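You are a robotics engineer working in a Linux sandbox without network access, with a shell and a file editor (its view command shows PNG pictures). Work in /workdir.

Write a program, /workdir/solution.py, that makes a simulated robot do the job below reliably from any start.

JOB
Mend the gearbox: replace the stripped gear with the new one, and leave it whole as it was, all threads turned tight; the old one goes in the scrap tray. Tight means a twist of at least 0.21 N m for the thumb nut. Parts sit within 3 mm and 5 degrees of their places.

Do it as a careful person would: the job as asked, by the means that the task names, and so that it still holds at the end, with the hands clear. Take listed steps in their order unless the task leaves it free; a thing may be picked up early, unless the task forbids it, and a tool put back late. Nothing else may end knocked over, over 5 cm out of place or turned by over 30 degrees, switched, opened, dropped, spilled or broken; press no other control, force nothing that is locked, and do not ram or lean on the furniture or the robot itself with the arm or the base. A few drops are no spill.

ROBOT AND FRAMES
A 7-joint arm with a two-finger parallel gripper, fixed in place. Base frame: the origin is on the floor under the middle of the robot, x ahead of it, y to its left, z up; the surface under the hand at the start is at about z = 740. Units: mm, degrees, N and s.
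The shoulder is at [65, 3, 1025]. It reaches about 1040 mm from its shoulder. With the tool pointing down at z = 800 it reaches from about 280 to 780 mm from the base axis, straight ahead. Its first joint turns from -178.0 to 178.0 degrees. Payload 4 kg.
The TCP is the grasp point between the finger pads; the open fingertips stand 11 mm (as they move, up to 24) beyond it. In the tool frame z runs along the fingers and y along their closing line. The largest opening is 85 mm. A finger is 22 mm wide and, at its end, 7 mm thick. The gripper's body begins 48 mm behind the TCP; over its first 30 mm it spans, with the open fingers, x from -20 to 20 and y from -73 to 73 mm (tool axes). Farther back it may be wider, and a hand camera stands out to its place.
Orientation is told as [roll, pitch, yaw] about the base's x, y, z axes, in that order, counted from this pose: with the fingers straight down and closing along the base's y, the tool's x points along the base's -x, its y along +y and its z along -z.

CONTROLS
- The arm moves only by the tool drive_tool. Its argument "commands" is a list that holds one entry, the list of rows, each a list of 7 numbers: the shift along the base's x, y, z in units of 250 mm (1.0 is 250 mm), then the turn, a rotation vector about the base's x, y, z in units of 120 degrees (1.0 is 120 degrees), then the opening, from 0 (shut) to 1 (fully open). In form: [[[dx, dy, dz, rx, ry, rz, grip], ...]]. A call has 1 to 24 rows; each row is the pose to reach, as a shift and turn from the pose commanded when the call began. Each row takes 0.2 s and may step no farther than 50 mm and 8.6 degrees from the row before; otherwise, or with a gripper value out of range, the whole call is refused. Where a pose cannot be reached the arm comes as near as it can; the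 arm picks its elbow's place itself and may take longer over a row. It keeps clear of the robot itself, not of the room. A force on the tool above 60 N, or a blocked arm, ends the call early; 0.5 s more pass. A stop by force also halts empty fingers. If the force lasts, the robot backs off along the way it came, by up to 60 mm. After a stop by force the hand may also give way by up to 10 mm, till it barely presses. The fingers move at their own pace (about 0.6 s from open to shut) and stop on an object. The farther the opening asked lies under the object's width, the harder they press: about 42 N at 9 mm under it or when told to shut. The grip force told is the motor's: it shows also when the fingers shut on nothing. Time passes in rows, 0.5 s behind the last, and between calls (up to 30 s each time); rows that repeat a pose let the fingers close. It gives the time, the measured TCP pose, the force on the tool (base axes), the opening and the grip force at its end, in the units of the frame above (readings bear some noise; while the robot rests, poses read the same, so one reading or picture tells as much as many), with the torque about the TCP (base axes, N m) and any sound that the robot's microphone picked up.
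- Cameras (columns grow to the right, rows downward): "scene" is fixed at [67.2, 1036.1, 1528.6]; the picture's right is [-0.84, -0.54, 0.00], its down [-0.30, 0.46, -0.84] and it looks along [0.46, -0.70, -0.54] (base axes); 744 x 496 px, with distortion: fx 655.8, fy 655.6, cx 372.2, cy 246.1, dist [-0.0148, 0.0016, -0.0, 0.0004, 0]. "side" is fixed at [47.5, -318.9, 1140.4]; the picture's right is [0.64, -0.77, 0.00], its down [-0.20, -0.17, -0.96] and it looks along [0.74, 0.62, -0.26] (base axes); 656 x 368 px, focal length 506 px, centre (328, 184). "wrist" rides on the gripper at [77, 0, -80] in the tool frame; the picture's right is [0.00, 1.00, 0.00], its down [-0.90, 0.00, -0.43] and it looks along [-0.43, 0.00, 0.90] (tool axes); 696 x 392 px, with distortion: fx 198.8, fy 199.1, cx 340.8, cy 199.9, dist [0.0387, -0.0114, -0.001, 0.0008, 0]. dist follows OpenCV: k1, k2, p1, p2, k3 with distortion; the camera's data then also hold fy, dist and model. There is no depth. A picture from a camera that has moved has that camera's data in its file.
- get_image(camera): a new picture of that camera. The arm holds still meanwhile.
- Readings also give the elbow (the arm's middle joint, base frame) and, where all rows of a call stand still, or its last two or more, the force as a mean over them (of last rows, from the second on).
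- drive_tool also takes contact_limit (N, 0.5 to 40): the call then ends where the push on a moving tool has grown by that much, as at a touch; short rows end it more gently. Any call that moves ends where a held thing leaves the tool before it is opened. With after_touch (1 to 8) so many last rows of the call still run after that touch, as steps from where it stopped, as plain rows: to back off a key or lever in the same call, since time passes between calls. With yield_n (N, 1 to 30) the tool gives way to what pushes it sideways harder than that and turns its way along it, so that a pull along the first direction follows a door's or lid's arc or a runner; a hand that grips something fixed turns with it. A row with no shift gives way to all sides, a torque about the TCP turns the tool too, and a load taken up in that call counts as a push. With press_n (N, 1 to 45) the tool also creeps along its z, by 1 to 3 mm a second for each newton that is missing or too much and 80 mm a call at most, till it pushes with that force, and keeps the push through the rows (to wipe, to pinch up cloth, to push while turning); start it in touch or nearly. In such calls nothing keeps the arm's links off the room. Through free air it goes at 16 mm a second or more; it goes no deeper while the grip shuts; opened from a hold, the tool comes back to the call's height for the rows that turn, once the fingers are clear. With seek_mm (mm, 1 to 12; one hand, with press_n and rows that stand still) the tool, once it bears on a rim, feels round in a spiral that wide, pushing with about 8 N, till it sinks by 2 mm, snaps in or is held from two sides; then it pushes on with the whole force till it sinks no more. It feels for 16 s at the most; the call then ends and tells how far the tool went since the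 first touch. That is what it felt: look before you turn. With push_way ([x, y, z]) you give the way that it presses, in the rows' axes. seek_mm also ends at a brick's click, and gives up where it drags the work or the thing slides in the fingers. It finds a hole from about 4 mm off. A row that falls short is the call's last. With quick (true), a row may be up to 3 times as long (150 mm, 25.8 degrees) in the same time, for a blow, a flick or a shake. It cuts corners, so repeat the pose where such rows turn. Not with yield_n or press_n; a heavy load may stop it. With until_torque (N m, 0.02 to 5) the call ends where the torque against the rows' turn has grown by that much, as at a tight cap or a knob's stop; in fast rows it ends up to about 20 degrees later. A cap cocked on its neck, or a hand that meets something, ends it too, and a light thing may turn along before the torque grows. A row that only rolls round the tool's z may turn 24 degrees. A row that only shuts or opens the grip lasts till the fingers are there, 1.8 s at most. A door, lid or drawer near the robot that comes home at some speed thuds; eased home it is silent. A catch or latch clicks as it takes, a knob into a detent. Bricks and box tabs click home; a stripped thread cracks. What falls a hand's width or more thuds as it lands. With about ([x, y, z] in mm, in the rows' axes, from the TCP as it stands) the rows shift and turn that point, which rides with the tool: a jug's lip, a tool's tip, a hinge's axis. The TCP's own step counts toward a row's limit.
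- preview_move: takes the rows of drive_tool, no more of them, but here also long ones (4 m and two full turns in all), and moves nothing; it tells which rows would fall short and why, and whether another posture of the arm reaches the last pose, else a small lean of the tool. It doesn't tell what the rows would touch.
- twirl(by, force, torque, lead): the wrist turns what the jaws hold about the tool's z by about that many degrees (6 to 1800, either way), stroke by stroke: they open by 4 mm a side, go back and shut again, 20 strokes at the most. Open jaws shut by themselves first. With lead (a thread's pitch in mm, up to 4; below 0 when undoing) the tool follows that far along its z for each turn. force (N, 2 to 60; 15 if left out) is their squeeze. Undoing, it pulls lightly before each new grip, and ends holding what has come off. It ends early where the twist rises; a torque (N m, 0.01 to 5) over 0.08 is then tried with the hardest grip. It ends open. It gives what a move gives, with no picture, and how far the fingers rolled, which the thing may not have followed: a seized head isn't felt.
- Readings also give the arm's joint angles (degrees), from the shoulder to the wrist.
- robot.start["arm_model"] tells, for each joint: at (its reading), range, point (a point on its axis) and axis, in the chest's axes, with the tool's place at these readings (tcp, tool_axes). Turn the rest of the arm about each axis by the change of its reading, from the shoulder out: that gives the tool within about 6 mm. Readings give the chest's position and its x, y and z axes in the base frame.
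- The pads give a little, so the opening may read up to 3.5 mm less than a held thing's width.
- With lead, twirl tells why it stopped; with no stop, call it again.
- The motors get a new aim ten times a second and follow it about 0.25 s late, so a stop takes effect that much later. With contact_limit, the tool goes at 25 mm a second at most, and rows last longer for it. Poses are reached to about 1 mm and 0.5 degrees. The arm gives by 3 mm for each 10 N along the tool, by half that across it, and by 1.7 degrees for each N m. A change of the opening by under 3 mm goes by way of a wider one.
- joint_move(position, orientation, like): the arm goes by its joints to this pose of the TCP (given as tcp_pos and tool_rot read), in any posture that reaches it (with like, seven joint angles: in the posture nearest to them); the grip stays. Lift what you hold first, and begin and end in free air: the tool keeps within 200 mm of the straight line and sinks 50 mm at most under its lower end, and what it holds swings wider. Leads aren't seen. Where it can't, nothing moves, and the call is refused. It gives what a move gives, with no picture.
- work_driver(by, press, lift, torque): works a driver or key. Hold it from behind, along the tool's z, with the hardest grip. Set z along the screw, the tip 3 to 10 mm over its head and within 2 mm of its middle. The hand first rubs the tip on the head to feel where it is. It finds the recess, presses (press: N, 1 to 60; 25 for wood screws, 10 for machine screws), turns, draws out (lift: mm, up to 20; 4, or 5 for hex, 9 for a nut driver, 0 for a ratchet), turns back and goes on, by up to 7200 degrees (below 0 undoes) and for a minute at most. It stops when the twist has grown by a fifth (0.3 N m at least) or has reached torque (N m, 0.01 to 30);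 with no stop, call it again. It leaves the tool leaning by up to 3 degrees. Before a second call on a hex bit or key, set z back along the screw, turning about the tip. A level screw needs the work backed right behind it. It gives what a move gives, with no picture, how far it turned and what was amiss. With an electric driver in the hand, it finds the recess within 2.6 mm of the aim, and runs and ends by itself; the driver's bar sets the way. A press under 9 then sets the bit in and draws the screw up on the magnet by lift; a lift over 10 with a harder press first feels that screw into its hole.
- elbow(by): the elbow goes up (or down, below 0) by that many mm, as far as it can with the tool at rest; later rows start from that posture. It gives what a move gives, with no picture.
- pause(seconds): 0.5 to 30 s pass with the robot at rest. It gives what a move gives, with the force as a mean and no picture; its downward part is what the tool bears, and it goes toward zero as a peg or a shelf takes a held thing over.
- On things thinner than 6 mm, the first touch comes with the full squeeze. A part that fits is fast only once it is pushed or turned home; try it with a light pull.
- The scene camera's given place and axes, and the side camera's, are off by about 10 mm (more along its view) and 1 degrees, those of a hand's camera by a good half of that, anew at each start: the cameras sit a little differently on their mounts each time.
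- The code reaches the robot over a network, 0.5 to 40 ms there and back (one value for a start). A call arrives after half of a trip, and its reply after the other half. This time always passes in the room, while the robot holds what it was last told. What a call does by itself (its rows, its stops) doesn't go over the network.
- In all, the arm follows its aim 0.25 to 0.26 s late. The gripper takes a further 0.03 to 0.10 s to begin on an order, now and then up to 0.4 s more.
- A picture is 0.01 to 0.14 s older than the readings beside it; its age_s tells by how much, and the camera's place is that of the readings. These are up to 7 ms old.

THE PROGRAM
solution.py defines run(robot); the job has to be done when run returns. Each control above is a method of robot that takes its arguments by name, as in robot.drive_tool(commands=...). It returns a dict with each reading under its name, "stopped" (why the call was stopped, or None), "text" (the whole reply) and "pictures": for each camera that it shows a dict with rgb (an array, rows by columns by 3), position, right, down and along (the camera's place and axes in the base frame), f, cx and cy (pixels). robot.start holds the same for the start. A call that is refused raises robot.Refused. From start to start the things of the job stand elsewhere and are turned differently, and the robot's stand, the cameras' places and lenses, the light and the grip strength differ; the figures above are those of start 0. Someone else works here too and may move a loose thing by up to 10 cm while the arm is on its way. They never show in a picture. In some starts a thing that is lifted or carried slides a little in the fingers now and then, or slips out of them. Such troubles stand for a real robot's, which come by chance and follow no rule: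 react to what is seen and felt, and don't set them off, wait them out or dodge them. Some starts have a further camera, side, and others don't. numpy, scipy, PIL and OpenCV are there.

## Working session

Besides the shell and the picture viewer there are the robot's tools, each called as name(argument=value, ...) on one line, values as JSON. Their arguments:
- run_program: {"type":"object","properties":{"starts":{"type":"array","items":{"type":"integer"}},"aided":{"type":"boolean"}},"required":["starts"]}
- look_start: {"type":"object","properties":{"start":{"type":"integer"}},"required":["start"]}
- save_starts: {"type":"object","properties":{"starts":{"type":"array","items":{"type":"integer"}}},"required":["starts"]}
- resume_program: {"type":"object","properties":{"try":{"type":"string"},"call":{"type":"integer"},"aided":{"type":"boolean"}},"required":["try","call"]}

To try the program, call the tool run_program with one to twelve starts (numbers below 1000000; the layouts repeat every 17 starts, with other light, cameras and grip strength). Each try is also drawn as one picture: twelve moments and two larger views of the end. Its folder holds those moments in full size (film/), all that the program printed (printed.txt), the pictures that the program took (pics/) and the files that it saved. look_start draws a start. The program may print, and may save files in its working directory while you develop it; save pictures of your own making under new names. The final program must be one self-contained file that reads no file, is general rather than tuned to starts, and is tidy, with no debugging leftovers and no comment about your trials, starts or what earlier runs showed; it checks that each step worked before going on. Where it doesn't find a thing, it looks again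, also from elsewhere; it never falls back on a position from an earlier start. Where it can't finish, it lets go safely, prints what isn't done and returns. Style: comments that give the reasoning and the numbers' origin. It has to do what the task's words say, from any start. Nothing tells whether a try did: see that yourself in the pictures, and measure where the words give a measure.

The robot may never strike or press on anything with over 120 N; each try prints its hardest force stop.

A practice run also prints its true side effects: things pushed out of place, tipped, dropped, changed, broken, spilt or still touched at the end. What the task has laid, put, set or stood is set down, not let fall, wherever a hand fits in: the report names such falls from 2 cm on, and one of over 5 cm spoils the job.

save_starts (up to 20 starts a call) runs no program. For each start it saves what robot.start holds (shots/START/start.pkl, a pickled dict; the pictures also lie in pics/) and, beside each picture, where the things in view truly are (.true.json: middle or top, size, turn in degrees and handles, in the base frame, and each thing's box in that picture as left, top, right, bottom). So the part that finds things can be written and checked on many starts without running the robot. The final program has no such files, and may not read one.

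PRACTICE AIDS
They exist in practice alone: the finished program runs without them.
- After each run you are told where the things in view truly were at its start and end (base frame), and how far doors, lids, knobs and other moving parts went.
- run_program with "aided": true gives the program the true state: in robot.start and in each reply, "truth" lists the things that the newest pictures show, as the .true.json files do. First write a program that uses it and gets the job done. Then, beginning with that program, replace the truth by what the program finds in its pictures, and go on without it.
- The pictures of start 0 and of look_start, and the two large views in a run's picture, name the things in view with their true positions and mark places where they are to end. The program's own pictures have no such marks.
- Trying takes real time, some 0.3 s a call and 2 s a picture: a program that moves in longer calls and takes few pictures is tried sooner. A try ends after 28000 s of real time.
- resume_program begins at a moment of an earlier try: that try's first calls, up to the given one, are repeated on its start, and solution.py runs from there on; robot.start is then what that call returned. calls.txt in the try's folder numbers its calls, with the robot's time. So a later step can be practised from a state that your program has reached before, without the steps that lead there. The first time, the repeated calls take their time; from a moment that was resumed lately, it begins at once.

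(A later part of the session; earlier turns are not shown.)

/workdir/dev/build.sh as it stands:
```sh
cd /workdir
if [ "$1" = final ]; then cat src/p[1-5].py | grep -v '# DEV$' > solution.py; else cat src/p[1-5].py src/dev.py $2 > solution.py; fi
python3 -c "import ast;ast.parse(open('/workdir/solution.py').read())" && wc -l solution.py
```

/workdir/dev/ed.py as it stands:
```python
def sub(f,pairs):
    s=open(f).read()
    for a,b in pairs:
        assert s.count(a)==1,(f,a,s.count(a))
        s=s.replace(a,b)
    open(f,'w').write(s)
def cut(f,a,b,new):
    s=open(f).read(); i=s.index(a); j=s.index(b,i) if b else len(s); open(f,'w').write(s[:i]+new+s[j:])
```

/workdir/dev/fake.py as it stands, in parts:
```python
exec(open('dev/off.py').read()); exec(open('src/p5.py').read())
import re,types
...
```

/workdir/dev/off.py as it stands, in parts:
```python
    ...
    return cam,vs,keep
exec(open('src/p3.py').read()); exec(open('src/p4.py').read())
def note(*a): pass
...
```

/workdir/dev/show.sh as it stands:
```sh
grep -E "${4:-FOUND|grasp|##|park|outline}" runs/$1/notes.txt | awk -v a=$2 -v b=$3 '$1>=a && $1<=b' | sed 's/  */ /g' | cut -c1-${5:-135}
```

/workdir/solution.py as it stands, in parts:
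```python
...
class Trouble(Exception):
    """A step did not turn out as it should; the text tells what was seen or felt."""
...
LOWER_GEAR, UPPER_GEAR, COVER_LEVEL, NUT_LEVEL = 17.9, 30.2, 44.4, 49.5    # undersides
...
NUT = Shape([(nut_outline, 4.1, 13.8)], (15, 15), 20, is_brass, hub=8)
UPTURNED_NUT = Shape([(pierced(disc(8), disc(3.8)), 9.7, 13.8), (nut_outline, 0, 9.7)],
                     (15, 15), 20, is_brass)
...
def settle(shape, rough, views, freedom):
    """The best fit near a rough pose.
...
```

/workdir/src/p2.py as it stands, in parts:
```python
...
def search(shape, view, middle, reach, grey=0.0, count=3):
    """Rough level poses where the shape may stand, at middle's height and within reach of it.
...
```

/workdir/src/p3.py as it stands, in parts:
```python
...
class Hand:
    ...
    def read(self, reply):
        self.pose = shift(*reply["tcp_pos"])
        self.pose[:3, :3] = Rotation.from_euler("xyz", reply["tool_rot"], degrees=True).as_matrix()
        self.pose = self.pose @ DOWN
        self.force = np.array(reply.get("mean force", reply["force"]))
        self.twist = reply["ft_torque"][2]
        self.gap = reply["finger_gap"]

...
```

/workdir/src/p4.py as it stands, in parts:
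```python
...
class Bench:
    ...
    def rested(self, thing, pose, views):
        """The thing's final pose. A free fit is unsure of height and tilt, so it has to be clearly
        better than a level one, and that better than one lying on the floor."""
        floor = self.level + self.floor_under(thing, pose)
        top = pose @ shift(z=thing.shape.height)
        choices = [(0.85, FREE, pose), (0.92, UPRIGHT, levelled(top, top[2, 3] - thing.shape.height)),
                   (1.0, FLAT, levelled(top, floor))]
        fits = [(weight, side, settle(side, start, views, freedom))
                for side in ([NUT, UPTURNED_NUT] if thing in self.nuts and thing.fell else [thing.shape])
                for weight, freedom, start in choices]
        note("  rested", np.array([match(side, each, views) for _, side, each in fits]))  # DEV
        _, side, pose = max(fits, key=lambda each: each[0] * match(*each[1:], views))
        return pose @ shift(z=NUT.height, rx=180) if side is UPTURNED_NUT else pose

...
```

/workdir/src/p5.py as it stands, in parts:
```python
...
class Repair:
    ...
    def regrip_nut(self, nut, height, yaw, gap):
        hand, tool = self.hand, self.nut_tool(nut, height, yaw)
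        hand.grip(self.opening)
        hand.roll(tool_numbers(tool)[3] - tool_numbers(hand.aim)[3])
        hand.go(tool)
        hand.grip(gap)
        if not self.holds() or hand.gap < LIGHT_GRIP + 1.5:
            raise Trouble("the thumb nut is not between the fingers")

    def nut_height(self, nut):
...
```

run_program(starts=[71,72,73,74,75,76,77,82], aided=true)

```text
start 71: the program ran to its end; ended at 997 s after 718 calls; force stops 0; side effects: none; picture: runs/015_start71/film.png
truly, at the start (base frame, mm): new gear middle [742.0, -61.0, 758.0], turned -139.0 degrees; small gear middle [640.0, -74.0, 788.0], turned -90.0 degrees; large gear middle [640.0, -116.0, 788.0], turned -90.0 degrees; gearbox cover middle [640.0, -90.0, 803.0], turned -90.0 degrees; thumb nut middle [640.0, -4.0, 808.0], turned -90.0 degrees; thumb nut middle [640.0, -176.0, 808.0], turned -90.0 degrees; stripped gear middle [640.0, -74.0, 776.0], turned -90.0 degrees; scrap tray top [695.0, 125.0, 755.0], turned -90.0 degrees; gearbox base middle [640.0, -90.0, 784.0], turned -90.0 degrees; gearbox kit board middle [620.0, -90.0, 751.0], turned -90.0 degrees; scrap tray middle [695.0, 125.0, 765.0], turned -90.0 degrees
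truly, at the end (base frame, mm): new gear middle [639.0, -73.0, 776.0], turned -150.0 degrees; small gear middle [639.0, -73.0, 788.0], turned -90.0 degrees; large gear middle [639.0, -115.0, 788.0], turned -90.0 degrees; gearbox cover middle [639.0, -90.0, 803.0], turned -90.0 degrees; thumb nut middle [639.0, -4.0, 808.0], turned -174.0 degrees; thumb nut middle [639.0, -176.0, 808.0], turned -125.0 degrees; stripped gear middle [696.0, 126.0, 762.0], turned -95.0 degrees; scrap tray top [695.0, 125.0, 755.0], turned -90.0 degrees; gearbox base middle [639.0, -90.0, 784.0], turned -90.0 degrees; gearbox kit board middle [620.0, -90.0, 751.0], turned -90.0 degrees; scrap tray middle [695.0, 125.0, 765.0], turned -90.0 degrees; drive gearbox leaflet middle [890.0, -75.0, 873.0], turned -90.0 degrees
The gearbox is mended and the stripped gear lies in the scrap tray.
calls 718 clock 997.1 real 1884 cpu 64 troubles 0 pecks 3

start 72: the program ran to its end; ended at 1006 s after 732 calls; force stops 0; side effects: none; picture: runs/015_start72/film.png
truly, at the start (base frame, mm): new gear middle [678.0, -227.0, 758.0], turned -42.0 degrees; gear spacer middle [640.0, 35.0, 776.0], turned -90.0 degrees; small gear middle [640.0, 76.0, 788.0], turned -90.0 degrees; large gear middle [640.0, 35.0, 788.0], turned -90.0 degrees; gearbox cover middle [640.0, 60.0, 803.0], turned -90.0 degrees; thumb nut middle [640.0, 146.0, 808.0], turned -90.0 degrees; thumb nut middle [640.0, -26.0, 808.0], turned -90.0 degrees; stripped gear middle [640.0, 76.0, 776.0], turned -90.0 degrees; scrap tray top [695.0, 275.0, 755.0], turned -90.0 degrees
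truly, at the end (base frame, mm): new gear middle [640.0, 77.0, 776.0], turned 30.0 degrees; gear spacer middle [639.0, 35.0, 776.0], turned -90.0 degrees; small gear middle [640.0, 77.0, 788.0], turned -90.0 degrees; large gear middle [640.0, 35.0, 788.0], turned -90.0 degrees; gearbox cover middle [640.0, 61.0, 803.0], turned -90.0 degrees; thumb nut middle [640.0, 147.0, 808.0], turned -161.0 degrees; thumb nut middle [639.0, -25.0, 808.0], turned -176.0 degrees; stripped gear middle [694.0, 275.0, 762.0], turned -158.0 degrees; scrap tray top [695.0, 275.0, 755.0], turned -90.0 degrees; gearbox base middle [640.0, 61.0, 784.0], turned -90.0 degrees; gearbox kit board middle [620.0, 60.0, 751.0], turned -90.0 degrees; scrap tray middle [695.0, 275.0, 765.0], turned -90.0 degrees; drive gearbox leaflet middle [887.0, 62.0, 873.0], turned -89.0 degrees
The gearbox is mended and the stripped gear lies in the scrap tray.
calls 732 clock 1005.8 real 1866 cpu 70 troubles 1 pecks 8

start 73: the program ran to its end; ended at 948 s after 673 calls; force stops 0; side effects: none; picture: runs/015_start73/film.png
truly, at the start (base frame, mm): new gear middle [737.0, -7.0, 758.0], turned 96.0 degrees; small gear middle [640.0, -24.0, 788.0], turned -90.0 degrees; large gear middle [640.0, -66.0, 788.0], turned -90.0 degrees; gearbox cover middle [640.0, -40.0, 803.0], turned -90.0 degrees; thumb nut middle [640.0, 46.0, 808.0], turned -90.0 degrees; thumb nut middle [640.0, -126.0, 808.0], turned -90.0 degrees; stripped gear middle [640.0, -24.0, 776.0], turned -90.0 degrees; scrap tray top [695.0, 175.0, 755.0], turned -90.0 degrees
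truly, at the end (base frame, mm): new gear middle [639.0, -24.0, 776.0], turned 90.0 degrees; small gear middle [639.0, -23.0, 788.0], turned -90.0 degrees; large gear middle [639.0, -65.0, 788.0], turned -90.0 degrees; gearbox cover middle [639.0, -40.0, 803.0], turned -90.0 degrees; thumb nut middle [639.0, 46.0, 808.0], turned 177.0 degrees; thumb nut middle [639.0, -126.0, 808.0], turned -95.0 degrees; stripped gear middle [695.0, 175.0, 762.0], turned -91.0 degrees; scrap tray top [695.0, 175.0, 755.0], turned -90.0 degrees; gearbox base middle [639.0, -40.0, 784.0], turned -90.0 degrees; gearbox kit board middle [620.0, -40.0, 751.0], turned -90.0 degrees; scrap tray middle [695.0, 175.0, 765.0], turned -90.0 degrees; drive gearbox leaflet middle [885.0, -40.0, 873.0], turned -90.0 degrees
The gearbox is mended and the stripped gear lies in the scrap tray.
calls 673 clock 948.1 real 1776 cpu 66 troubles 0 pecks 2

start 74: the program ran to its end; ended at 955 s after 698 calls; force stops 0; side effects: none; picture: runs/015_start74/film.png
truly, at the start (base frame, mm): new gear middle [692.0, -180.0, 758.0], turned 86.0 degrees; small gear middle [690.0, 76.0, 788.0], turned -90.0 degrees; large gear middle [690.0, 34.0, 788.0], turned -90.0 degrees; gearbox cover middle [690.0, 60.0, 803.0], turned -90.0 degrees; thumb nut middle [690.0, 146.0, 808.0], turned -90.0 degrees; thumb nut middle [690.0, -26.0, 808.0], turned -90.0 degrees; stripped gear middle [690.0, 76.0, 776.0], turned -90.0 degrees; scrap tray top [745.0, 275.0, 755.0], turned -90.0 degrees
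truly, at the end (base frame, mm): new gear middle [690.0, 77.0, 776.0], turned 90.0 degrees; small gear middle [690.0, 77.0, 788.0], turned -90.0 degrees; large gear middle [690.0, 35.0, 788.0], turned -90.0 degrees; gearbox cover middle [690.0, 60.0, 803.0], turned -90.0 degrees; thumb nut middle [689.0, 146.0, 808.0], turned -164.0 degrees; thumb nut middle [690.0, -26.0, 808.0], turned -175.0 degrees; stripped gear middle [745.0, 275.0, 762.0], turned -160.0 degrees; scrap tray top [745.0, 275.0, 755.0], turned -90.0 degrees; gearbox base middle [690.0, 60.0, 784.0], turned -90.0 degrees; gearbox kit board middle [670.0, 60.0, 751.0], turned -90.0 degrees; scrap tray middle [745.0, 275.0, 765.0], turned -90.0 degrees; drive gearbox leaflet middle [942.0, 97.0, 873.0], turned -90.0 degrees
The gearbox is mended and the stripped gear lies in the scrap tray.
calls 698 clock 955.0 real 1825 cpu 66 troubles 0 pecks 1

start 75: the program ran to its end; ended at 984 s after 723 calls; force stops 0; side effects: none; picture: runs/015_start75/film.png
truly, at the start (base frame, mm): new gear middle [707.0, -220.0, 758.0], turned -9.0 degrees; gear spacer middle [690.0, -66.0, 776.0], turned -90.0 degrees; small gear middle [690.0, -24.0, 788.0], turned -90.0 degrees; large gear middle [690.0, -66.0, 788.0], turned -90.0 degrees; gearbox cover middle [690.0, -40.0, 803.0], turned -90.0 degrees; thumb nut middle [690.0, 46.0, 808.0], turned -90.0 degrees; thumb nut middle [690.0, -126.0, 808.0], turned -90.0 degrees; stripped gear middle [690.0, -24.0, 776.0], turned -90.0 degrees; scrap tray top [745.0, 175.0, 755.0], turned -90.0 degrees; gearbox base middle [690.0, -40.0, 784.0], turned -90.0 degrees; gearbox kit board middle [670.0, -40.0, 751.0], turned -90.0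 degrees; scrap tray middle [745.0, 175.0, 765.0], turned -90.0 degrees
truly, at the end (base frame, mm): new gear middle [690.0, -24.0, 776.0], turned -30.0 degrees; gear spacer middle [690.0, -65.0, 776.0], turned -90.0 degrees; small gear middle [690.0, -23.0, 788.0], turned -90.0 degrees; large gear middle [690.0, -65.0, 788.0], turned -90.0 degrees; gearbox cover middle [690.0, -40.0, 803.0], turned -90.0 degrees; thumb nut middle [691.0, 46.0, 808.0], turned -170.0 degrees; thumb nut middle [690.0, -126.0, 808.0], turned -139.0 degrees; stripped gear middle [746.0, 175.0, 762.0], turned -152.0 degrees; scrap tray top [745.0, 175.0, 755.0], turned -90.0 degrees; gearbox base middle [690.0, -40.0, 784.0], turned -90.0 degrees; gearbox kit board middle [670.0, -40.0, 751.0], turned -90.0 degrees; scrap tray middle [745.0, 175.0, 765.0], turned -90.0 degrees; drive gearbox leaflet middle [945.0, 8.0, 873.0], turned -89.0 degrees
The gearbox is mended and the stripped gear lies in the scrap tray.
calls 723 clock 984.4 real 1936 cpu 70 troubles 1 pecks 7

start 76: the program ran to its end; ended at 948 s after 693 calls; force stops 0; side effects: none; picture: runs/015_start76/film.png
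truly, at the start (base frame, mm): new gear middle [801.0, -12.0, 758.0], turned -5.0 degrees; gear spacer middle [690.0, -66.0, 776.0], turned -90.0 degrees; small gear middle [690.0, -24.0, 788.0], turned -90.0 degrees; large gear middle [690.0, -66.0, 788.0], turned -90.0 degrees; gearbox cover middle [690.0, -40.0, 803.0], turned -90.0 degrees; thumb nut middle [690.0, 46.0, 808.0], turned -90.0 degrees; thumb nut middle [690.0, -126.0, 808.0], turned -90.0 degrees; stripped gear middle [690.0, -24.0, 776.0], turned -90.0 degrees; scrap tray top [745.0, 175.0, 755.0], turned -90.0 degrees; gearbox base middle [690.0, -40.0, 784.0], turned -90.0 degrees; gearbox kit board middle [670.0, -40.0, 751.0], turned -90.0 degrees
truly, at the end (base frame, mm): new gear middle [690.0, -24.0, 776.0], turned 90.0 degrees; gear spacer middle [689.0, -65.0, 776.0], turned -90.0 degrees; small gear middle [690.0, -24.0, 788.0], turned -90.0 degrees; large gear middle [690.0, -65.0, 788.0], turned -90.0 degrees; gearbox cover middle [690.0, -40.0, 803.0], turned -90.0 degrees; thumb nut middle [690.0, 46.0, 808.0], turned -168.0 degrees; thumb nut middle [690.0, -126.0, 808.0], turned -138.0 degrees; stripped gear middle [723.0, 177.0, 762.0], turned -91.0 degrees; scrap tray top [745.0, 175.0, 755.0], turned -90.0 degrees; gearbox base middle [690.0, -40.0, 784.0], turned -90.0 degrees; gearbox kit board middle [670.0, -40.0, 751.0], turned -90.0 degrees; scrap tray middle [745.0, 175.0, 765.0], turned -90.0 degrees; drive gearbox leaflet middle [935.0, -40.0, 873.0], turned -90.0 degrees
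The gearbox is mended and the stripped gear lies in the scrap tray.
calls 693 clock 948.2 real 1767 cpu 65 troubles 1 pecks 2

start 77: the program ran to its end; ended at 1094 s after 779 calls; force stops 0; side effects: none; picture: runs/015_start77/film.png
truly, at the start (base frame, mm): new gear middle [770.0, -140.0, 758.0], turned 85.0 degrees; small gear middle [690.0, -24.0, 788.0], turned -90.0 degrees; large gear middle [690.0, -65.0, 788.0], turned -90.0 degrees; gearbox cover middle [690.0, -40.0, 803.0], turned -90.0 degrees; thumb nut middle [690.0, 46.0, 808.0], turned -90.0 degrees; thumb nut middle [690.0, -126.0, 808.0], turned -90.0 degrees; stripped gear middle [690.0, -24.0, 776.0], turned -90.0 degrees; scrap tray top [745.0, 175.0, 755.0], turned -90.0 degrees
truly, at the end (base frame, mm): new gear middle [689.0, -23.0, 776.0], turned 150.0 degrees; small gear middle [689.0, -23.0, 788.0], turned 150.0 degrees; large gear middle [689.0, -65.0, 788.0], turned -90.0 degrees; gearbox cover middle [689.0, -40.0, 803.0], turned -90.0 degrees; thumb nut middle [690.0, 46.0, 808.0], turned -169.0 degrees; thumb nut middle [689.0, -126.0, 808.0], turned -64.0 degrees; stripped gear middle [744.0, 176.0, 762.0], turned -167.0 degrees; scrap tray top [745.0, 175.0, 755.0], turned -90.0 degrees; gearbox base middle [689.0, -40.0, 784.0], turned -90.0 degrees; gearbox kit board middle [670.0, -40.0, 751.0], turned -90.0 degrees; scrap tray middle [745.0, 175.0, 765.0], turned -90.0 degrees; drive gearbox leaflet middle [937.0, -34.0, 873.0], turned -91.0 degrees
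The gearbox is mended and the stripped gear lies in the scrap tray.
calls 779 clock 1094.2 real 2059 cpu 83 troubles 4 pecks 16

start 82: the program ran to its end; ended at 1010 s after 718 calls; force stops 0; side effects: none; picture: runs/015_start82/film.png
truly, at the start (base frame, mm): new gear middle [708.0, -62.0, 758.0], turned 11.0 degrees; small gear middle [740.0, 126.0, 788.0], turned -90.0 degrees; large gear middle [740.0, 84.0, 788.0], turned -90.0 degrees; gearbox cover middle [740.0, 110.0, 803.0], turned -90.0 degrees; thumb nut middle [740.0, 196.0, 808.0], turned -90.0 degrees; thumb nut middle [740.0, 24.0, 808.0], turned -90.0 degrees; stripped gear middle [740.0, 126.0, 776.0], turned -90.0 degrees; scrap tray top [795.0, 325.0, 755.0], turned -90.0 degrees
truly, at the end (base frame, mm): new gear middle [740.0, 127.0, 776.0], turned 32.0 degrees; small gear middle [740.0, 127.0, 788.0], turned -90.0 degrees; large gear middle [740.0, 85.0, 788.0], turned -90.0 degrees; gearbox cover middle [740.0, 110.0, 803.0], turned -90.0 degrees; thumb nut middle [740.0, 196.0, 808.0], turned 156.0 degrees; thumb nut middle [740.0, 24.0, 808.0], turned -127.0 degrees; stripped gear middle [791.0, 323.0, 762.0], turned -158.0 degrees; scrap tray top [795.0, 325.0, 755.0], turned -90.0 degrees; gearbox base middle [740.0, 110.0, 784.0], turned -90.0 degrees; gearbox kit board middle [720.0, 110.0, 751.0], turned -90.0 degrees; scrap tray middle [795.0, 325.0, 765.0], turned -90.0 degrees; drive gearbox leaflet middle [985.0, 110.0, 873.0], turned -90.0 degrees
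The gearbox is mended and the stripped gear lies in the scrap tray.
calls 718 clock 1009.7 real 1896 cpu 62 troubles 0 pecks 8
```

```bash
cd /workdir; cat > dev/probe.py <<'EOF'
import sys,glob,re,numpy as np
for d in sorted(glob.glob('runs/%s_start*'%sys.argv[1])):
    L=open(d+'/notes.txt').read().split('\n')
    T=[]
    for i,l in enumerate(L):
        if 'tight at' in l: T.append([round(100*float(re.search(r'Tz (\S+)',x).group(1))) for x in L[i-7:i] if 'Tz' in x])
    k=0
    for l in L:
        if 'trouble' in l: print('   ',l[:110])
        if 'PROBE' in l:
            v=np.array([x.split('@') for x in l.split()[5:]],float); a=(v[:,1]-v[0,1]+180)%360-180
            mv=np.r_[False,np.diff(a)>0]&(a<=14)&(a>=2)
            print(d[-7:],T[k],'moved',a.max(),'hold %.2f'%np.mean(-v[mv,0]/100+0.015*a[mv]) if mv.sum()>2 else 'peak %.2f'%(-v[:,0].min()/100), mv.sum()); k+=1
EOF
python3 dev/probe.py 015
```

```text
start71 [5, 27, 33, 27, 36, 55, 42] moved 17.0 hold 0.32 13
start71 [22, 27, 33, 14, 35, 47, 46] moved 6.0 hold 0.37 5
    272 467 ##   trouble: the fingers shut to 0 mm, which is not the new gear
start72 [-10, 9, 19, 16, 33, 36, 46] moved 5.0 hold 0.27 4
start72 [-9, 14, 25, 28, 34, 40, 46] moved 18.0 hold 0.31 12
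start73 [16, 28, 25, 21, 38, 42, 54] moved 6.0 hold 0.30 5
start73 [9, 8, 18, 29, 43, 46, 38] moved 17.0 hold 0.27 13
start74 [-9, 19, 21, 20, 37, 40, 44] moved 5.0 hold 0.23 4
start74 [-5, -6, 23, 27, 31, 46, 45] moved 17.0 hold 0.32 10
    272 464 ##   trouble: the fingers shut to 0 mm, which is not the new gear
start75 [15, 18, 24, 30, 39, 40, 52] moved 3.0 hold 0.17 3
start75 [20, 37, 30, 27, 35, 36, 41] moved 3.0 peak 0.29 2
    249 428 ##   trouble: stopped in row 10: the held thing left the tool; the commanded pose is now the measured 
start76 [-1, 12, 26, 30, 32, 32, 42] moved 3.0 peak 0.34 2
start76 [-7, 20, 27, 28, 37, 39, 48] moved 3.0 peak 0.29 2
    333 543 ##   trouble: the large gear stops 6 mm short of its seat
    378 604 ##   trouble: stopped in row 9: the held thing left the tool; the commanded pose is now the measured o
    548 854 ##   trouble: stopped in row 8: the held thing left the tool; the commanded pose is now the measured o
    567 877 ##   trouble: the thumb nut has to be laid flat first
start77 [24, 25, 40, 27, 53, 47, 45] moved 17.0 hold 0.33 11
start77 [-7, 21, 18, 27, 33, 36, 41] moved 11.0 hold 0.30 10
start82 [8, 21, 26, 23, 33, 43, 49] moved 12.0 hold 0.29 11
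start82 [-13, 15, 13, 28, 31, 38, 38] moved 15.0 hold 0.31 13
```

```bash
cd /workdir && grep -h PROBE runs/015_start7[456]/notes.txt | cut -d' ' -f5- | sed 's/\.0//g'; sh dev/show.sh 015_start77 295 340 'hold|FOUND|##|grasp' 170 | head -40
```

```text
undo 8@179 -32@179 -20@179 -27@179 -25@180 -23@180 -27@-180 -24@-180 -19@-179 -22@-179 -21@-179 -5@-179 -17@-179 -7@-179 -16@-179 -15@-178 -14@-178 -2@-178 -2@-178 -5@-178 0@-178 5@-178 7@-178 6@-178 12@-178 2@-178 -23@-178 -33@-178 -21@-177 -15@-176
undo 12@179 -3@179 -2@179 0@179 0@179 9@179 14@179 6@179 -17@179 -19@179 -33@179 -40@179 -21@-180 -28@-179 -31@-177 -24@-177 -30@-176 -18@-174 -23@-174 -15@-172 -24@-171 -12@-170 -15@-169 -5@-168 -16@-167 -12@-166 -9@-165 -8@-164
undo 4@-142 -6@-142 -27@-141 -32@-141 -23@-141 -29@-141 -24@-141 -19@-140 -20@-140 -13@-140 -17@-140 -20@-140 -13@-140 -16@-140 -15@-140 -11@-139 -2@-139 -9@-139 -2@-139 -3@-139 -5@-139 7@-139 6@-139 11@-139 17@-139 15@-139 5@-140 1@-140 -8@-139 -21@-139
undo -18@-173 -23@-173 -27@-172 -29@-172 -27@-172 -28@-172 -27@-172 -13@-172 -28@-171 -20@-171 -20@-171 -16@-171 -16@-171 -12@-171 -6@-171 -9@-171 -6@-171 0@-171 -5@-171 -1@-171 3@-171 2@-171 7@-171 17@-171 19@-171 15@-171 2@-171 -7@-171 -20@-171 -27@-170
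undo -8@-141 -28@-141 -34@-140 -31@-140 -23@-140 -27@-140 -32@-139 -1@-139 -18@-139 -23@-139 -14@-138 -23@-138 -12@-138 -14@-138 -13@-138 -10@-138 -14@-138 -11@-138 -4@-138 -3@-138 -1@-138 0@-138 11@-138 9@-138 8@-138 7@-138 17@-138 30@-138 15@-138 -8@-138
undo -8@-171 -12@-171 -29@-171 -29@-171 -18@-170 -21@-170 -28@-170 -22@-170 -20@-169 -20@-169 -15@-169 -22@-169 -10@-169 -16@-169 -8@-169 -7@-168 -10@-168 -6@-168 -8@-168 -2@-168 -4@-168 -1@-168 0@-168 4@-168 10@-168 9@-168 16@-168 17@-168 21@-168 -6@-168
298 495 FOUND large gear [564.26 110.11 751.69 89.73 0. ] ERR [ 0.26 0.11 -0.16] yaw -0.3 true tilt 0
298 495 grasp large gear 32.26 [564.26 110.11 774.88 269.73 0. 0. ] [52, 66]
304 506 hold large gear [ 0.06 0. -0. -0.03 0. ] 0.43 True
304 506 hold large gear [ 0.44 0.01 0.44 -0.04 0. ] 0.43 False
304 506 hold large gear [ 0.7 0. 0.73 -0.05 0.46] 0.43 False
304 506 FOUND large gear [687.04 -63.43 820.79 89.73 0.14] ERR [ 0.03 0.58 -0.06] yaw -0.3 true tilt 0
304 506 FOUND large gear [687.04 -63.37 820.79 89.7 0.14] ERR [ 0.03 0.64 -0.06] yaw -0.3 true tilt 0
306 512 ## peck large gear short 5.7 0 [1.4 1. ]
308 514 ## peck large gear short 5.7 1 [0. 0.]
310 517 ## peck large gear short 5.8 2 [ 0.9 -0.2]
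312 519 ## peck large gear short 5.8 3 [0.8 0.6]
314 522 ## peck large gear short 5.8 4 [-3.3 -0.9]
316 524 ## peck large gear short 5.8 5 [1.3 1. ]
318 526 ## peck large gear short 6.9 6 [-3.1 1.2]
320 529 ## peck large gear short 5.7 7 [ 2.2 -2.3]
322 531 ## peck large gear short 5.7 8 [2.2 0.6]
324 533 ## peck large gear short 5.6 9 [-1.3 -2. ]
326 535 ## peck large gear short 5.8 10 [ 3. -0.6]
328 537 ## peck large gear short 5.8 11 [-0.4 2.7]
330 540 ## peck large gear short 5.7 12 [ 0.6 -0.1]
332 542 ## peck large gear short 5.8 13 [1.6 1.7]
333 543 ## trouble: the large gear stops 6 mm short of its seat
```

```bash
cd /workdir && sh dev/show.sh 015_start77 299 308 'drive' 170; sh dev/show.sh 015_start77 330 365 '.' 170 | grep -v "candidate\|rested"; echo; sh dev/show.sh 012_start47 286 335 'contact_limit|FOUND|hold|park' 170 | sed -n '1,12p;22,40p'
```

```text
299 499 drive 1 {} [563.5 111. 860.2 269.8 -0. -0.1] miss [ 0.89 -0.76 -0.51 -0.1 0. -0.07] F [ 0.6 -0.7 0.2] Tz 0.03 gap 66.40 
300 500 drive 2 {} [564.4 109.5 797.8 269.9 0. 0. ] miss [-0.61 0.14 1.08 -0. -0. -0.17] F [0.2 0. 1.1] Tz 0.01 gap 66.40 
301 501 drive 6 {'contact_limit': 5} [564.4 108.5 774.1 269.8 0. 0. ] miss [-1.61 0.15 0.78 0. 0. -0.07] F [-0.5 -0.3 -0.3] Tz -0.02 gap 66.40 
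302 503 drive 1 {} [564.1 108.5 773.9 269.8 0. 0. ] miss [-1.48 -0.16 0.91 0. 0. -0.07] F [-0.12 -0.05 0.09] Tz 0.03 gap 52.10 
303 506 drive 13 {} [687. -65. 843. 269.8 -0.1 -0.1] miss [ 1.51 -2.47 0.4 -0.1 -0.1 0. ] F [ 0.8 0.6 -0.2] Tz -0.01 gap 52.10 
305 508 drive 3 {} [688.2 -66.2 829.3 269.8 0. 0. ] miss [ 0.37 -1.26 0.1 0. 0. 0.03] F [-0.1 0.4 0.2] Tz 0.02 gap 52.10 
306 512 drive 22 {'contact_limit': 3} [689.3 -66.5 809.8 269.8 0. 0. ] miss [ 0.07 -0.13 0. 0. 0. 0.03] F [ 1.4 1. -0.4] Tz -0.01 gap 52.10 stopped in row 16: the force o
307 513 drive 2 {} [689.2 -66.6 811.5 269.8 0. 0. ] miss [-0.02 -0.26 -0.2 0. 0. 0.03] F [ 1.1 -0.5 -0.8] Tz -0.02 gap 52.10 
308 514 drive 9 {'contact_limit': 3} [689.4 -66.7 809.8 269.8 0. 0. ] miss [-0.12 -0.04 0. 0. 0. 0.03] F [0. 0. 0.1] Tz -0.01 gap 52.10 stopped in row 4: the force on the
330 540 drive 9 {'contact_limit': 3} [689.7 -66.5 809.8 268.6 -0.1 0.1] miss [-1.27 -0.21 0. 0.1 -0.1 -0.2 ] F [ 0.6 -0.1 -0.1] Tz -0.02 gap 52.10 stopped in row 4: the f
330 540 insert large gear short 5.7 12
330 540 ## peck large gear short 5.7 12 [ 0.6 -0.1]
331 540 drive 2 {} [689.3 -66.7 812.2 270.1 0.3 -0.2] miss [ 1. 1.3 -0.9 -0.2 0.3 -0.27] F [ 2.6 -0.2 -0.6] Tz -0.01 gap 52.10 
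332 542 drive 9 {'contact_limit': 3} [689.3 -66.7 809.9 270.1 0.3 -0.4] miss [ 1. 1.3 0. -0.4 0.3 -0.26] F [ 1.6 1.7 -0.1] Tz -0.02 gap 52.10 stopped in row 4: the force 
332 542 insert large gear short 5.8 13
332 542 ## peck large gear short 5.8 13 [1.6 1.7]
333 543 drive 2 {} [689.7 -66.4 811.7 271.2 -0.11 0.4 ] miss [ 0.42 -2. -0.3 0.4 -0.1 0.07] F [-3.5 -0.7 0.6] Tz -0.02 gap 52.10 
333 543 ## trouble: the large gear stops 6 mm short of its seat
334 544 drive 5 {} [689.7 -66.4 811.4 271.2 -0.11 0.4 ] miss [ 0.42 -2. 0. 0.4 -0.1 0.07] F [-3.75 -0.17 0.63] Tz -0.04 gap 52.10 
335 546 drive 4 {'contact_limit': 8} [690.2 -67.5 828.8 271.2 0. 0. ] miss [-1.1 1.04 0.6 -0.4 0.1 -0. ] F [-1. 0.1 -0.3] Tz 0.01 gap 52.10 
335 546 park [ 728.24 -205.47 751.69 89.94 0. ] [ 728.24 -207.14 773.9 270.05 -0. -0. ]
336 549 drive 9 {} [ 729.1 -207.6 803.2 270. -0.1 -0.3] miss [-0.46 0.86 0.7 -0.3 -0.1 0.05] F [-0.3 -0.3 -0.8] Tz 0.02 gap 52.10 
337 552 drive 13 {'contact_limit': 3} [ 728.7 -207.9 779.4 270. -0.1 -0.3] miss [-0.71 0.37 0.01 -0.27 -0.09 0.04] F [-1. 0.2 0. ] Tz -0.02 gap 52.10 stopped in row 11: t
338 552 drive 1 {} [ 728.7 -207.9 779.3 270. -0.1 -0.3] miss [-0.71 0.37 0.11 -0.27 -0.09 0.04] F [-0.16 0.24 0.02] Tz -0.02 gap 65.90 
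339 554 drive 3 {} [ 729.4 -207.7 860.5 270. -0.1 -0.3] miss [-0.51 1.07 -0.81 -0.27 -0.09 0.04] F [0.2 0.3 0.5] Tz 0.02 gap 65.90 
340 555 drive 5 {} [ 690.3 -101.3 859.6 270. 0.3 -0. ] miss [-1.79 0.71 0.09 0. 0.3 -0. ] F [-0.2 0.66 -0.34] Tz 0.02 gap 85.00 
342 557 drive 4 {} [690.5 -38.8 860.8 270. 0.3 -0. ] miss [ 0.71 0.91 -1.11 0. 0.3 -0. ] F [ 0.06 0.5 -0.17] Tz -0.03 gap 85.00 
343 557 plate [689.51 -39.53 751.69 89.75 0. ] moved [ 0.04 0.2 0. -0.05 0. ] 0.54
344 559 drive 8 {} [ 714.6 -260.2 858.7 270.1 0.1 0. ] miss [ 0.77 0.29 0.99 0. 0.1 -0.1 ] F [ 0.01 -0.53 0.44] Tz 0.00 gap 85.00 
346 560 drive 4 {} [ 728.6 -207. 858.9 270.1 0.1 0. ] miss [-0.73 -0.22 0.79 0. 0.1 -0.1 ] F [ 0.23 0.27 -0.12] Tz 0.02 gap 85.00 
347 560 FOUND large gear [ 728.9 -206.76 751.69 89.94 0. ] ERR [-0.1 0.24 -0.16] yaw -0.1 true tilt 0
347 560 seated? large gear [-141.67 -40.43 -30.2 0.25 0. ]
347 560 grasp large gear 32.25 [ 728.9 -206.76 774.88 269.94 0. 0. ] [52, 66]
348 564 drive 1 {} [ 728.5 -207.4 858.8 270.1 0.1 0. ] miss [-0.64 -0.4 0.89 0. 0.1 -0.16] F [ 0.6 -0.1 0.3] Tz -0.01 gap 66.00 
349 565 drive 2 {} [ 731.6 -208.7 798.1 270.1 0.1 0. ] miss [-1.93 2.7 0.78 0. 0.1 -0.16] F [-0.1 0.3 -0.4] Tz 0.00 gap 66.00 
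350 566 drive 6 {'contact_limit': 5} [ 730.1 -206.7 773.4 270.1 0.1 0. ] miss [ 0.06 1.2 1.48 0. 0.1 -0.16] F [0.5 0. 0.1] Tz 0.00 gap 66.00 
351 568 drive 1 {} [ 730.3 -207. 773.9 270.1 0.1 0.1] miss [-0.24 1.29 0.84 0.1 0.09 -0.15] F [ 0.27 -0.12 0.19] Tz -0.03 gap 52.00 
352 570 drive 10 {} [688.4 -62.2 842.6 270.2 0.1 0. ] miss [ 2.91 -0.9 0.81 -0.1 -0. -0.35] F [-0.7 1.1 0. ] Tz 0.00 gap 52.00 
353 570 hold large gear [ 0.29 0. 0. -0.03 0. ] 0.43 True
353 570 hold large gear [ 0.66 0.01 0.34 -0.04 0. ] 0.43 False
353 570 hold large gear [ 0.74 0. 0.51 -0.05 0.49] 0.43 False
353 570 FOUND large gear [688.4 -61.96 820.39 90.04 0.1 ] ERR [0.39 0.04 0.54] yaw 0.0 true tilt 0
353 570 FOUND large gear [688.4 -61.67 820.39 90.01 0.1 ] ERR [0.39 0.33 0.54] yaw 0.0 true tilt 0
354 573 drive 3 {} [688.9 -66. 829.1 270.1 0.1 0.1] miss [-0.6 -0.39 0.3 0. -0. -0.22] F [-0.6 0.2 0. ] Tz 0.00 gap 52.00 
355 578 drive 22 {'contact_limit': 3} [689.4 -65.4 804.3 270.1 0.1 0.1] miss [ 0.01 0.12 -0. 0. -0. -0.22] F [ 1.3 -0.6 0.7] Tz -0.01 gap 52.00 stopped in row 21: the for
355 578 insert large gear short 0.2 0
356 579 drive 1 {} [688.5 -64.5 804.5 270.1 0.1 0.1] miss [ 0.91 -0.79 -0.2 0. -0. -0.22] F [ 0.35 -0.07 0.23] Tz -0.04 gap 66.10 
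357 580 drive 2 {} [690.4 -65.9 858.5 270.1 0.2 0. ] miss [-0.49 1.12 1.19 -0.1 0.1 -0.22] F [-0.7 -0.7 -1. ] Tz 0.03 gap 65.60 
358 581 drive 3 {} [ 689. -100.2 860.1 270. 0. 0. ] miss [-0.73 -0.39 -0.41 -0. -0. -0. ] F [-0.25 -0.6 0.18] Tz 0.02 gap 85.30 
360 582 drive 4 {} [686.8 -39.1 858.9 270.1 -0.1 -0. ] miss [ 0.37 -2.59 0.79 -0. -0.1 -0.1 ] F [ 0.13 0.51 -0.09] Tz -0.03 gap 85.30 
361 582 plate [689.64 -39.53 751.69 89.76 0. ] moved [-0. -0.13 0. 0.01 0. ] 0.57
362 584 drive 5 {} [ 689.1 -126.5 858.3 270.1 0. 0. ] miss [-1.63 -0.26 1.39 0. -0. -0.1 ] F [ 0.16 -0.25 0.3 ] Tz -0.04 gap 85.30 
364 586 drive 4 {} [689.8 -64.5 860.7 270.1 -0.1 -0. ] miss [ 0.37 0.44 -1.01 -0. -0.1 -0.1 ] F [0.15 0.54 0.03] Tz 0.01 gap 85.30 
365 586 FOUND large gear [689.33 -65.04 781.89 89.96 0. ] ERR [ 0.33 -0.04 0.04] yaw -0.0 true tilt 0
365 586 seated? large gear [-0.17 0.05 0. 0.26 0. ]
365 586 ## fit the small gear

287 470 FOUND new gear [ 671.87 -304.3 752.04 52.85 0. ] ERR [-0.13 -0.3 0.19] yaw -0.2 true tilt 0
290 476 drive 7 {'contact_limit': 5} [ 670.4 -304.8 776.7 292.7 -0.09 -0.04] miss [ 0.1 -1.55 -0.22 0. -0.1 0.15] F [-0.1 -0.2 0.5] Tz -0.02 gap 58.60 
293 480 hold new gear [ 0.57 0.98 0. -0.35 0. ] 0.38 True
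293 480 hold new gear [ 0.98 1.68 0.93 -0.26 0. ] 0.40 True
293 480 hold new gear [ 0.96 1.67 0.91 -0.26 0.02] 0.40 True
293 480 FOUND new gear [640.09 -73.55 822.24 30.35 0.1 ] ERR [ 0.08 -1.55 0.39] yaw 0.3 true tilt 0
293 480 FOUND new gear [640.07 -71.62 823.15 30.09 0.1 ] ERR [0.06 0.38 1.3 ] yaw 0.1 true tilt 0
295 487 drive 24 {'contact_limit': 3} [639.7 -74.8 811.1 270.2 -0.1 -0.2] miss [ 0.59 -0.1 -0. -0.09 -0.02 -0.05] F [ 0.9 1.3 -2.1] Tz 0.00 gap 44.50 stopped in row 18: t
297 490 drive 17 {'contact_limit': 3} [639.7 -74.9 806.3 270.2 -0.1 -0.2] miss [ 0.49 -0.09 -0. -0.1 -0.02 -0.05] F [ 1.6 0.8 -2. ] Tz 0.00 gap 44.50 stopped in row 7: th
299 493 drive 14 {'contact_limit': 3} [639.8 -75.1 799.6 270.2 -0.1 -0.2] miss [ 0.27 0.02 0. -0.09 -0.02 -0.05] F [-1. 1.2 1. ] Tz 0.01 gap 44.50 stopped in row 8: the f
301 495 drive 9 {'contact_limit': 3} [639.8 -75. 799.6 270.2 -0.1 -0.1] miss [ 0.39 0.01 -0. 0. -0.02 -0.05] F [ 0.8 1.3 -0.4] Tz 0.01 gap 44.50 stopped in row 4: the for
303 497 drive 9 {'contact_limit': 3} [639.7 -74.7 799.6 271.7 -0.09 -0.2 ] miss [ 0.34 0.22 -0. -0.1 -0.02 0.12] F [ 3.2 -0.4 -0.3] Tz 0.02 gap 44.50 stopped in row 4: th
323 520 drive 9 {'contact_limit': 3} [639.8 -74.6 799.6 268.4 -0.31 -0.19] miss [-1.84 -0.68 0. -0.1 -0.22 0.07] F [-0.1 -2.6 -0.5] Tz 0.01 gap 44.50 stopped in row 4: th
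325 522 drive 9 {'contact_limit': 3} [639.6 -74.9 799.7 270. 0.2 -0.6] miss [ 0.93 1.03 0. -0.5 0.28 0.15] F [0.7 0.6 0. ] Tz -0.03 gap 44.50 stopped in row 4: the force 
328 526 drive 7 {'contact_limit': 8} [641.7 -73.9 830.7 271.8 0.21 -0.39] miss [ 1.18 2.4 1.39 -0.3 0.2 -0.1 ] F [-2.5 0.7 -1.9] Tz -0.03 gap 44.50 
328 526 park [588.33 88.36 752.04 0.18 0. ] [587.21 86.49 776.59 240.28 -0.12 -0.05]
330 532 drive 13 {'contact_limit': 3} [588.9 88.4 781.5 240.3 -0.21 -0.57] miss [ 2.49 0.13 0. -0.42 0.15 -0.01] F [ 0.7 0.7 -0.9] Tz -0.01 gap 44.50 stopped in row 12: t
```

```bash
cd /workdir && python3 - <<'EOF'
exec(open('dev/ed.py').read())
sub('src/p4.py',[('''        fits = [(weight, side, settle(side, start, views, freedom))
                for side in ([NUT, UPTURNED_NUT] if thing in self.nuts and thing.fell else [thing.shape])
                for weight, freedom, start in choices]
''','''        sides = [thing.shape]
        if thing in self.nuts and thing.fell and floor < self.level + COVER_LEVEL:
            sides.append(UPTURNED_NUT)
        fits = [(weight, side, settle(side, start, views, freedom))
                for side in sides for weight, freedom, start in choices]
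''')])
sub('src/p5.py',[('''            raise Trouble("the thumb nut is not between the fingers")
''','''            nut.fell = True
            raise Trouble("the thumb nut is not between the fingers")
''')])
EOF
sh dev/build.sh final; python3 -m pyflakes solution.py 2>&1 | head; awk 'length>110' solution.py; python3 - <<'EOF'
import ast,re,collections
s=open('/workdir/solution.py').read(); t=ast.parse(s)
names=set()
for n in ast.walk(t):
    if isinstance(n,(ast.FunctionDef,ast.ClassDef)): names.add(n.name)
    if isinstance(n,ast.Name) and isinstance(n.ctx,ast.Store): names.add(n.id)
    if isinstance(n,ast.Attribute) and isinstance(n.ctx,ast.Store): names.add(n.attr)
    if isinstance(n,ast.alias): names.add(n.asname or n.name)
    if isinstance(n,ast.arg): names.add(n.arg)
c=collections.Counter(re.findall(r'\w+',s))
print([n for n in names if c[n]<2])
print(re.findall(r'\b(?:note|say|check|keep|Spy|numbers)\(',s))
EOF
grep -n "#" solution.py | grep -v -- "-----" | cut -c1-160
```

```text
1542 solution.py
python3.13: No module named pyflakes
        if self.hand.spare_reach(above) < 0 or self.leaflet_distance(outward(above, hand_points())).min() < 20:
                  if part is self.cover or box(264, 56)(complex(*inward(self.rails, pose[:3, 3])[:2])) > width]
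        lowest = min(outward(pose, part.shape.hull)[:, 2].min(), outward(tool, hand_points(width))[:, 2].min() - 1)
            self.in_hand = shift(rz=-np.degrees(self.in_hand[1, 0] * np.sign(self.in_hand[0, 0]))) @ self.in_hand
            self.hand.go(raised(self.hand.aim, self.bench.level + TRAVEL + 30 - self.hand.aim[2, 3]), speed=80)
['run']
[]
74:# An outline maps points of the plane (complex numbers) to their distance from its edge,
75:# negative inside.
105:        # The teeth as the camera shows them: their thin tips and roots are lost in its blur.
146:# The kit's sizes, measured with the calibrated camera; heights count from the board's top.
147:SHAFT_A, SHAFT_B, PINION, STUD = 16.5, -25.4, 47.0, 86.0    # places along the gearbox
148:LOWER_GEAR, UPPER_GEAR, COVER_LEVEL, NUT_LEVEL = 17.9, 30.2, 44.4, 49.5    # undersides
151:BEARING_SPAN = 70.5         # over both of the cover's bearings
152:PITCH, THREAD = 1.25, 8.75  # M8 studs; a seated nut is seven turns down its thread
153:TABLE_Z = 740.0             # as the task tells it; only a first guess for the search
156:# Hue tests get log(R / G) and log(B / G), balanced on the gearbox's bare metal.
192:SEAL = Shape([(pierced(disc(11.3), disc(7.2)), 0, 0)], (11.3, 11.3), 1, is_dull)  # a bearing's black ring
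197:END_FOR_END = shift(SHAFT_A + SHAFT_B, rz=180)      # leaves the cover's bearings looking the same
207:RAILS_ON_BOARD = shift(-250, 60)    # the cover's rest is part of the board; y points at the robot
232:        # The lens model folds back in the picture's corners, so these are left out.
346:        # An edge is blurred over about 1.2 samples to each side.
364:        # A face that fills only a few pixels of a tile keeps near its overall colour.
395:SEEN = 0.2          # a true fit explains more of the edges than this, even when partly hidden
396:SURE = 0.33         # and a chance one never as much as this
448:    if shape is SMALL_GEAR:     # it has no holes, so only its bore tells one tooth from the next
557:        # Blur makes a patch a little too wide or narrow all round.
570:DOWN = np.diag([-1.0, 1.0, -1.0, 1.0])      # the tool's axes with the fingers straight down
669:        if touched:     # guarded moves are straight, and the aim stays on their line
720:TRAVEL = 108.0      # TCP height at which a held part clears the studs by 17 mm
721:WORK_YAW = 270.0    # fingers closing across the gearbox; the camera stays clear of the leaflet
730:        self.pose = None        # where it was last seen, put or lost
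731:        self.fitted = False     # known to sit in its seat
732:        self.fell = False       # it has left the fingers unasked, so it may lie any way up
757:        self.level = TABLE_Z + BOARD_THICK      # the board's top
758:        self.grey = np.zeros(2)                 # the hue that this camera gives bare metal
759:        self.bias = np.eye(4)                   # corrects what shade does to the plate's edges
760:        self.recent = []                        # the last few views
761:        self.blocked = []                       # places where something unseen was felt
770:        # A picture may be 0.14 s old, so the arm rests a row before it.
778:    # The first look round
809:        # Until it is calibrated the camera may misjudge the distance, and so the size, by 20 mm.
848:            # The told figures hold the answer in place until there are views enough.
890:    # Following the gearbox, which stands loose on the board
917:    # Finding loose things
962:        if thing is self.new:       # it has the hue of these
1022:        # A wheel on its rim or leaning steeply shows too little of its face for those fits.
1042:                    if pose[2, 2] < 0 and thing not in self.nuts:       # a gear's sides are alike
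1049:    # Room to work in
1066:        # Leaning far toward or away from the robot runs the wrist into its limits.
1071:        if tilt_of(tool) > 35:      # a hand that lies so low needs bare board beneath it
1097:        if part is self.cover:      # on the rails the pads get its whole edge
1114:STROKE = 235.0      # a nut's turn per grip: ten quick rows, well inside the last joint's range
1115:LIGHT_GRIP = 24.0   # about 14 N on a nut: enough to spin it, too little to drag the gearbox
1116:LEANS = (-31, 63)   # how far the hand can lean over the board: camera down, and wrist down
1117:ASKEW = 8.0         # a part tilted by more is laid flat before it is fitted
1118:TIGHT = 0.31        # the task's 0.21 N m and three times the sensor's noise
1119:FIRM = 0.45         # the twist aimed at; the loose gearbox would turn along at about 0.55
1120:STIFFNESS = 0.015   # N m that each degree adds once a nut bears on the cover
1130:        self.held = None        # the part being carried
1131:        self.in_hand = None     # its pose in the tool frame
1132:        self.width = self.opening = WIDE_OPEN   # the gaps that hold it and that free it
1133:        self.missed = []        # the grasps that have failed in this step
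1134:        self.tight = set()      # the nuts that were felt to be tight
1148:    # Taking and leaving
1159:            # With the fingers square to a gear's hex, they will stand square to the gearbox.
1167:                # Held 11 mm off its middle, the fingers pass the large gear beneath it.
1202:        over = raised(tool, 24) @ shift(y=-24 * tool[2, 1])     # in the plane of the pads
1213:        # The fingers draw the part to their middle, and square the cover's edges to their pads.
1244:            # So held, it reaches lower than a level part, and its place in the hand is unsure.
1258:            # The arm gives 0.15 mm per newton across: moving by as much takes the side load off.
1278:            self.hand.go(self.hand.aim, rest=4)     # after a slip, arm and fingers come to rest
1297:        self.bench.travel(raised(tool, 30), speed=150)      # no loose thing is as high
1301:        if (self.hand.pose - tool)[2, 3] > 10:              # more than a part can have slid
1317:    # Fitting
1347:                # A part that has sunk looks much like one that has moved aside.
1367:        # The play is about as small as the arm's scatter. Where the part lands on an edge, it is
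1368:        # lifted a little and tried again on a widening spiral; pushing would tip it in the fingers.
1377:            if np.linalg.norm(push) > 2:    # it rubs on a post, which pushes it the way to go
1387:    # The thumb nuts
1429:            hand.go(raised(hand.aim, -lead))    # about 3 N down, which starts the thread
1450:    # The steps
1476:        # If the tray is beyond the upright hand's reach, the gear touches down on its near edge.
1515:        # The large gear overhangs the stripped one, so it has to come off as well.
```

```bash
cd /workdir && cat runs/0{09,10,11,12,13,14,15}_start*/notes.txt | grep " board \[" | sed 's/.*rails//' | sed 's/  */ /g' | awk '{print $NF, $0}' | sort -n | cut -d' ' -f2- | awk 'NR<=10 || NR%8==0'; cat runs/0{09,10,11,12,13,14,15}_start*/notes.txt | grep "calibrated" | awk '{print $4}' | sort | uniq -c;  cat runs/01{2,3,4,5}_start*/notes.txt | grep " plate " | awk '{print $NF}' | sort -n | head -12 | tr '\n' ' '
```

```text
 [-249.88 58.06 0. -0.12 0. ] 0.56
 [-251.08 58.79 0. 0.04 0. ] 0.59
 [-248.38 59.52 0. -0.12 0. ] 0.60
 [-250.32 58.87 0. 0.21 0. ] 0.60
 [-250.98 58.81 0. 0. 0. ] 0.60
 [-249.12 59.36 0. -0.04 0. ] 0.61
 [-249.41 59.01 0. 0.08 0. ] 0.61
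 [-250.62 59.05 0. 0.1 0. ] 0.62
 [-248.82 58.35 0. -0.08 0. ] 0.63
 [-248.97 58.61 0. -0.1 0. ] 0.63
 [-251.06 58.71 0. -0.2 0. ] 0.64
 [-249.68 59.49 0. -0.04 0. ] 0.66
 [-249.91 59.19 0. -0.04 0. ] 0.67
 [-250.76 59.33 0. 0.08 0. ] 0.68
 [-249.67 59.84 0. -0.31 0. ] 0.71
 [-250.93 58.44 0. 0.12 0. ] 0.75
      1 13
     57 14
0.34 0.34 0.35 0.35 0.36 0.36 0.36 0.36 0.36 0.36 0.36 0.36 
```

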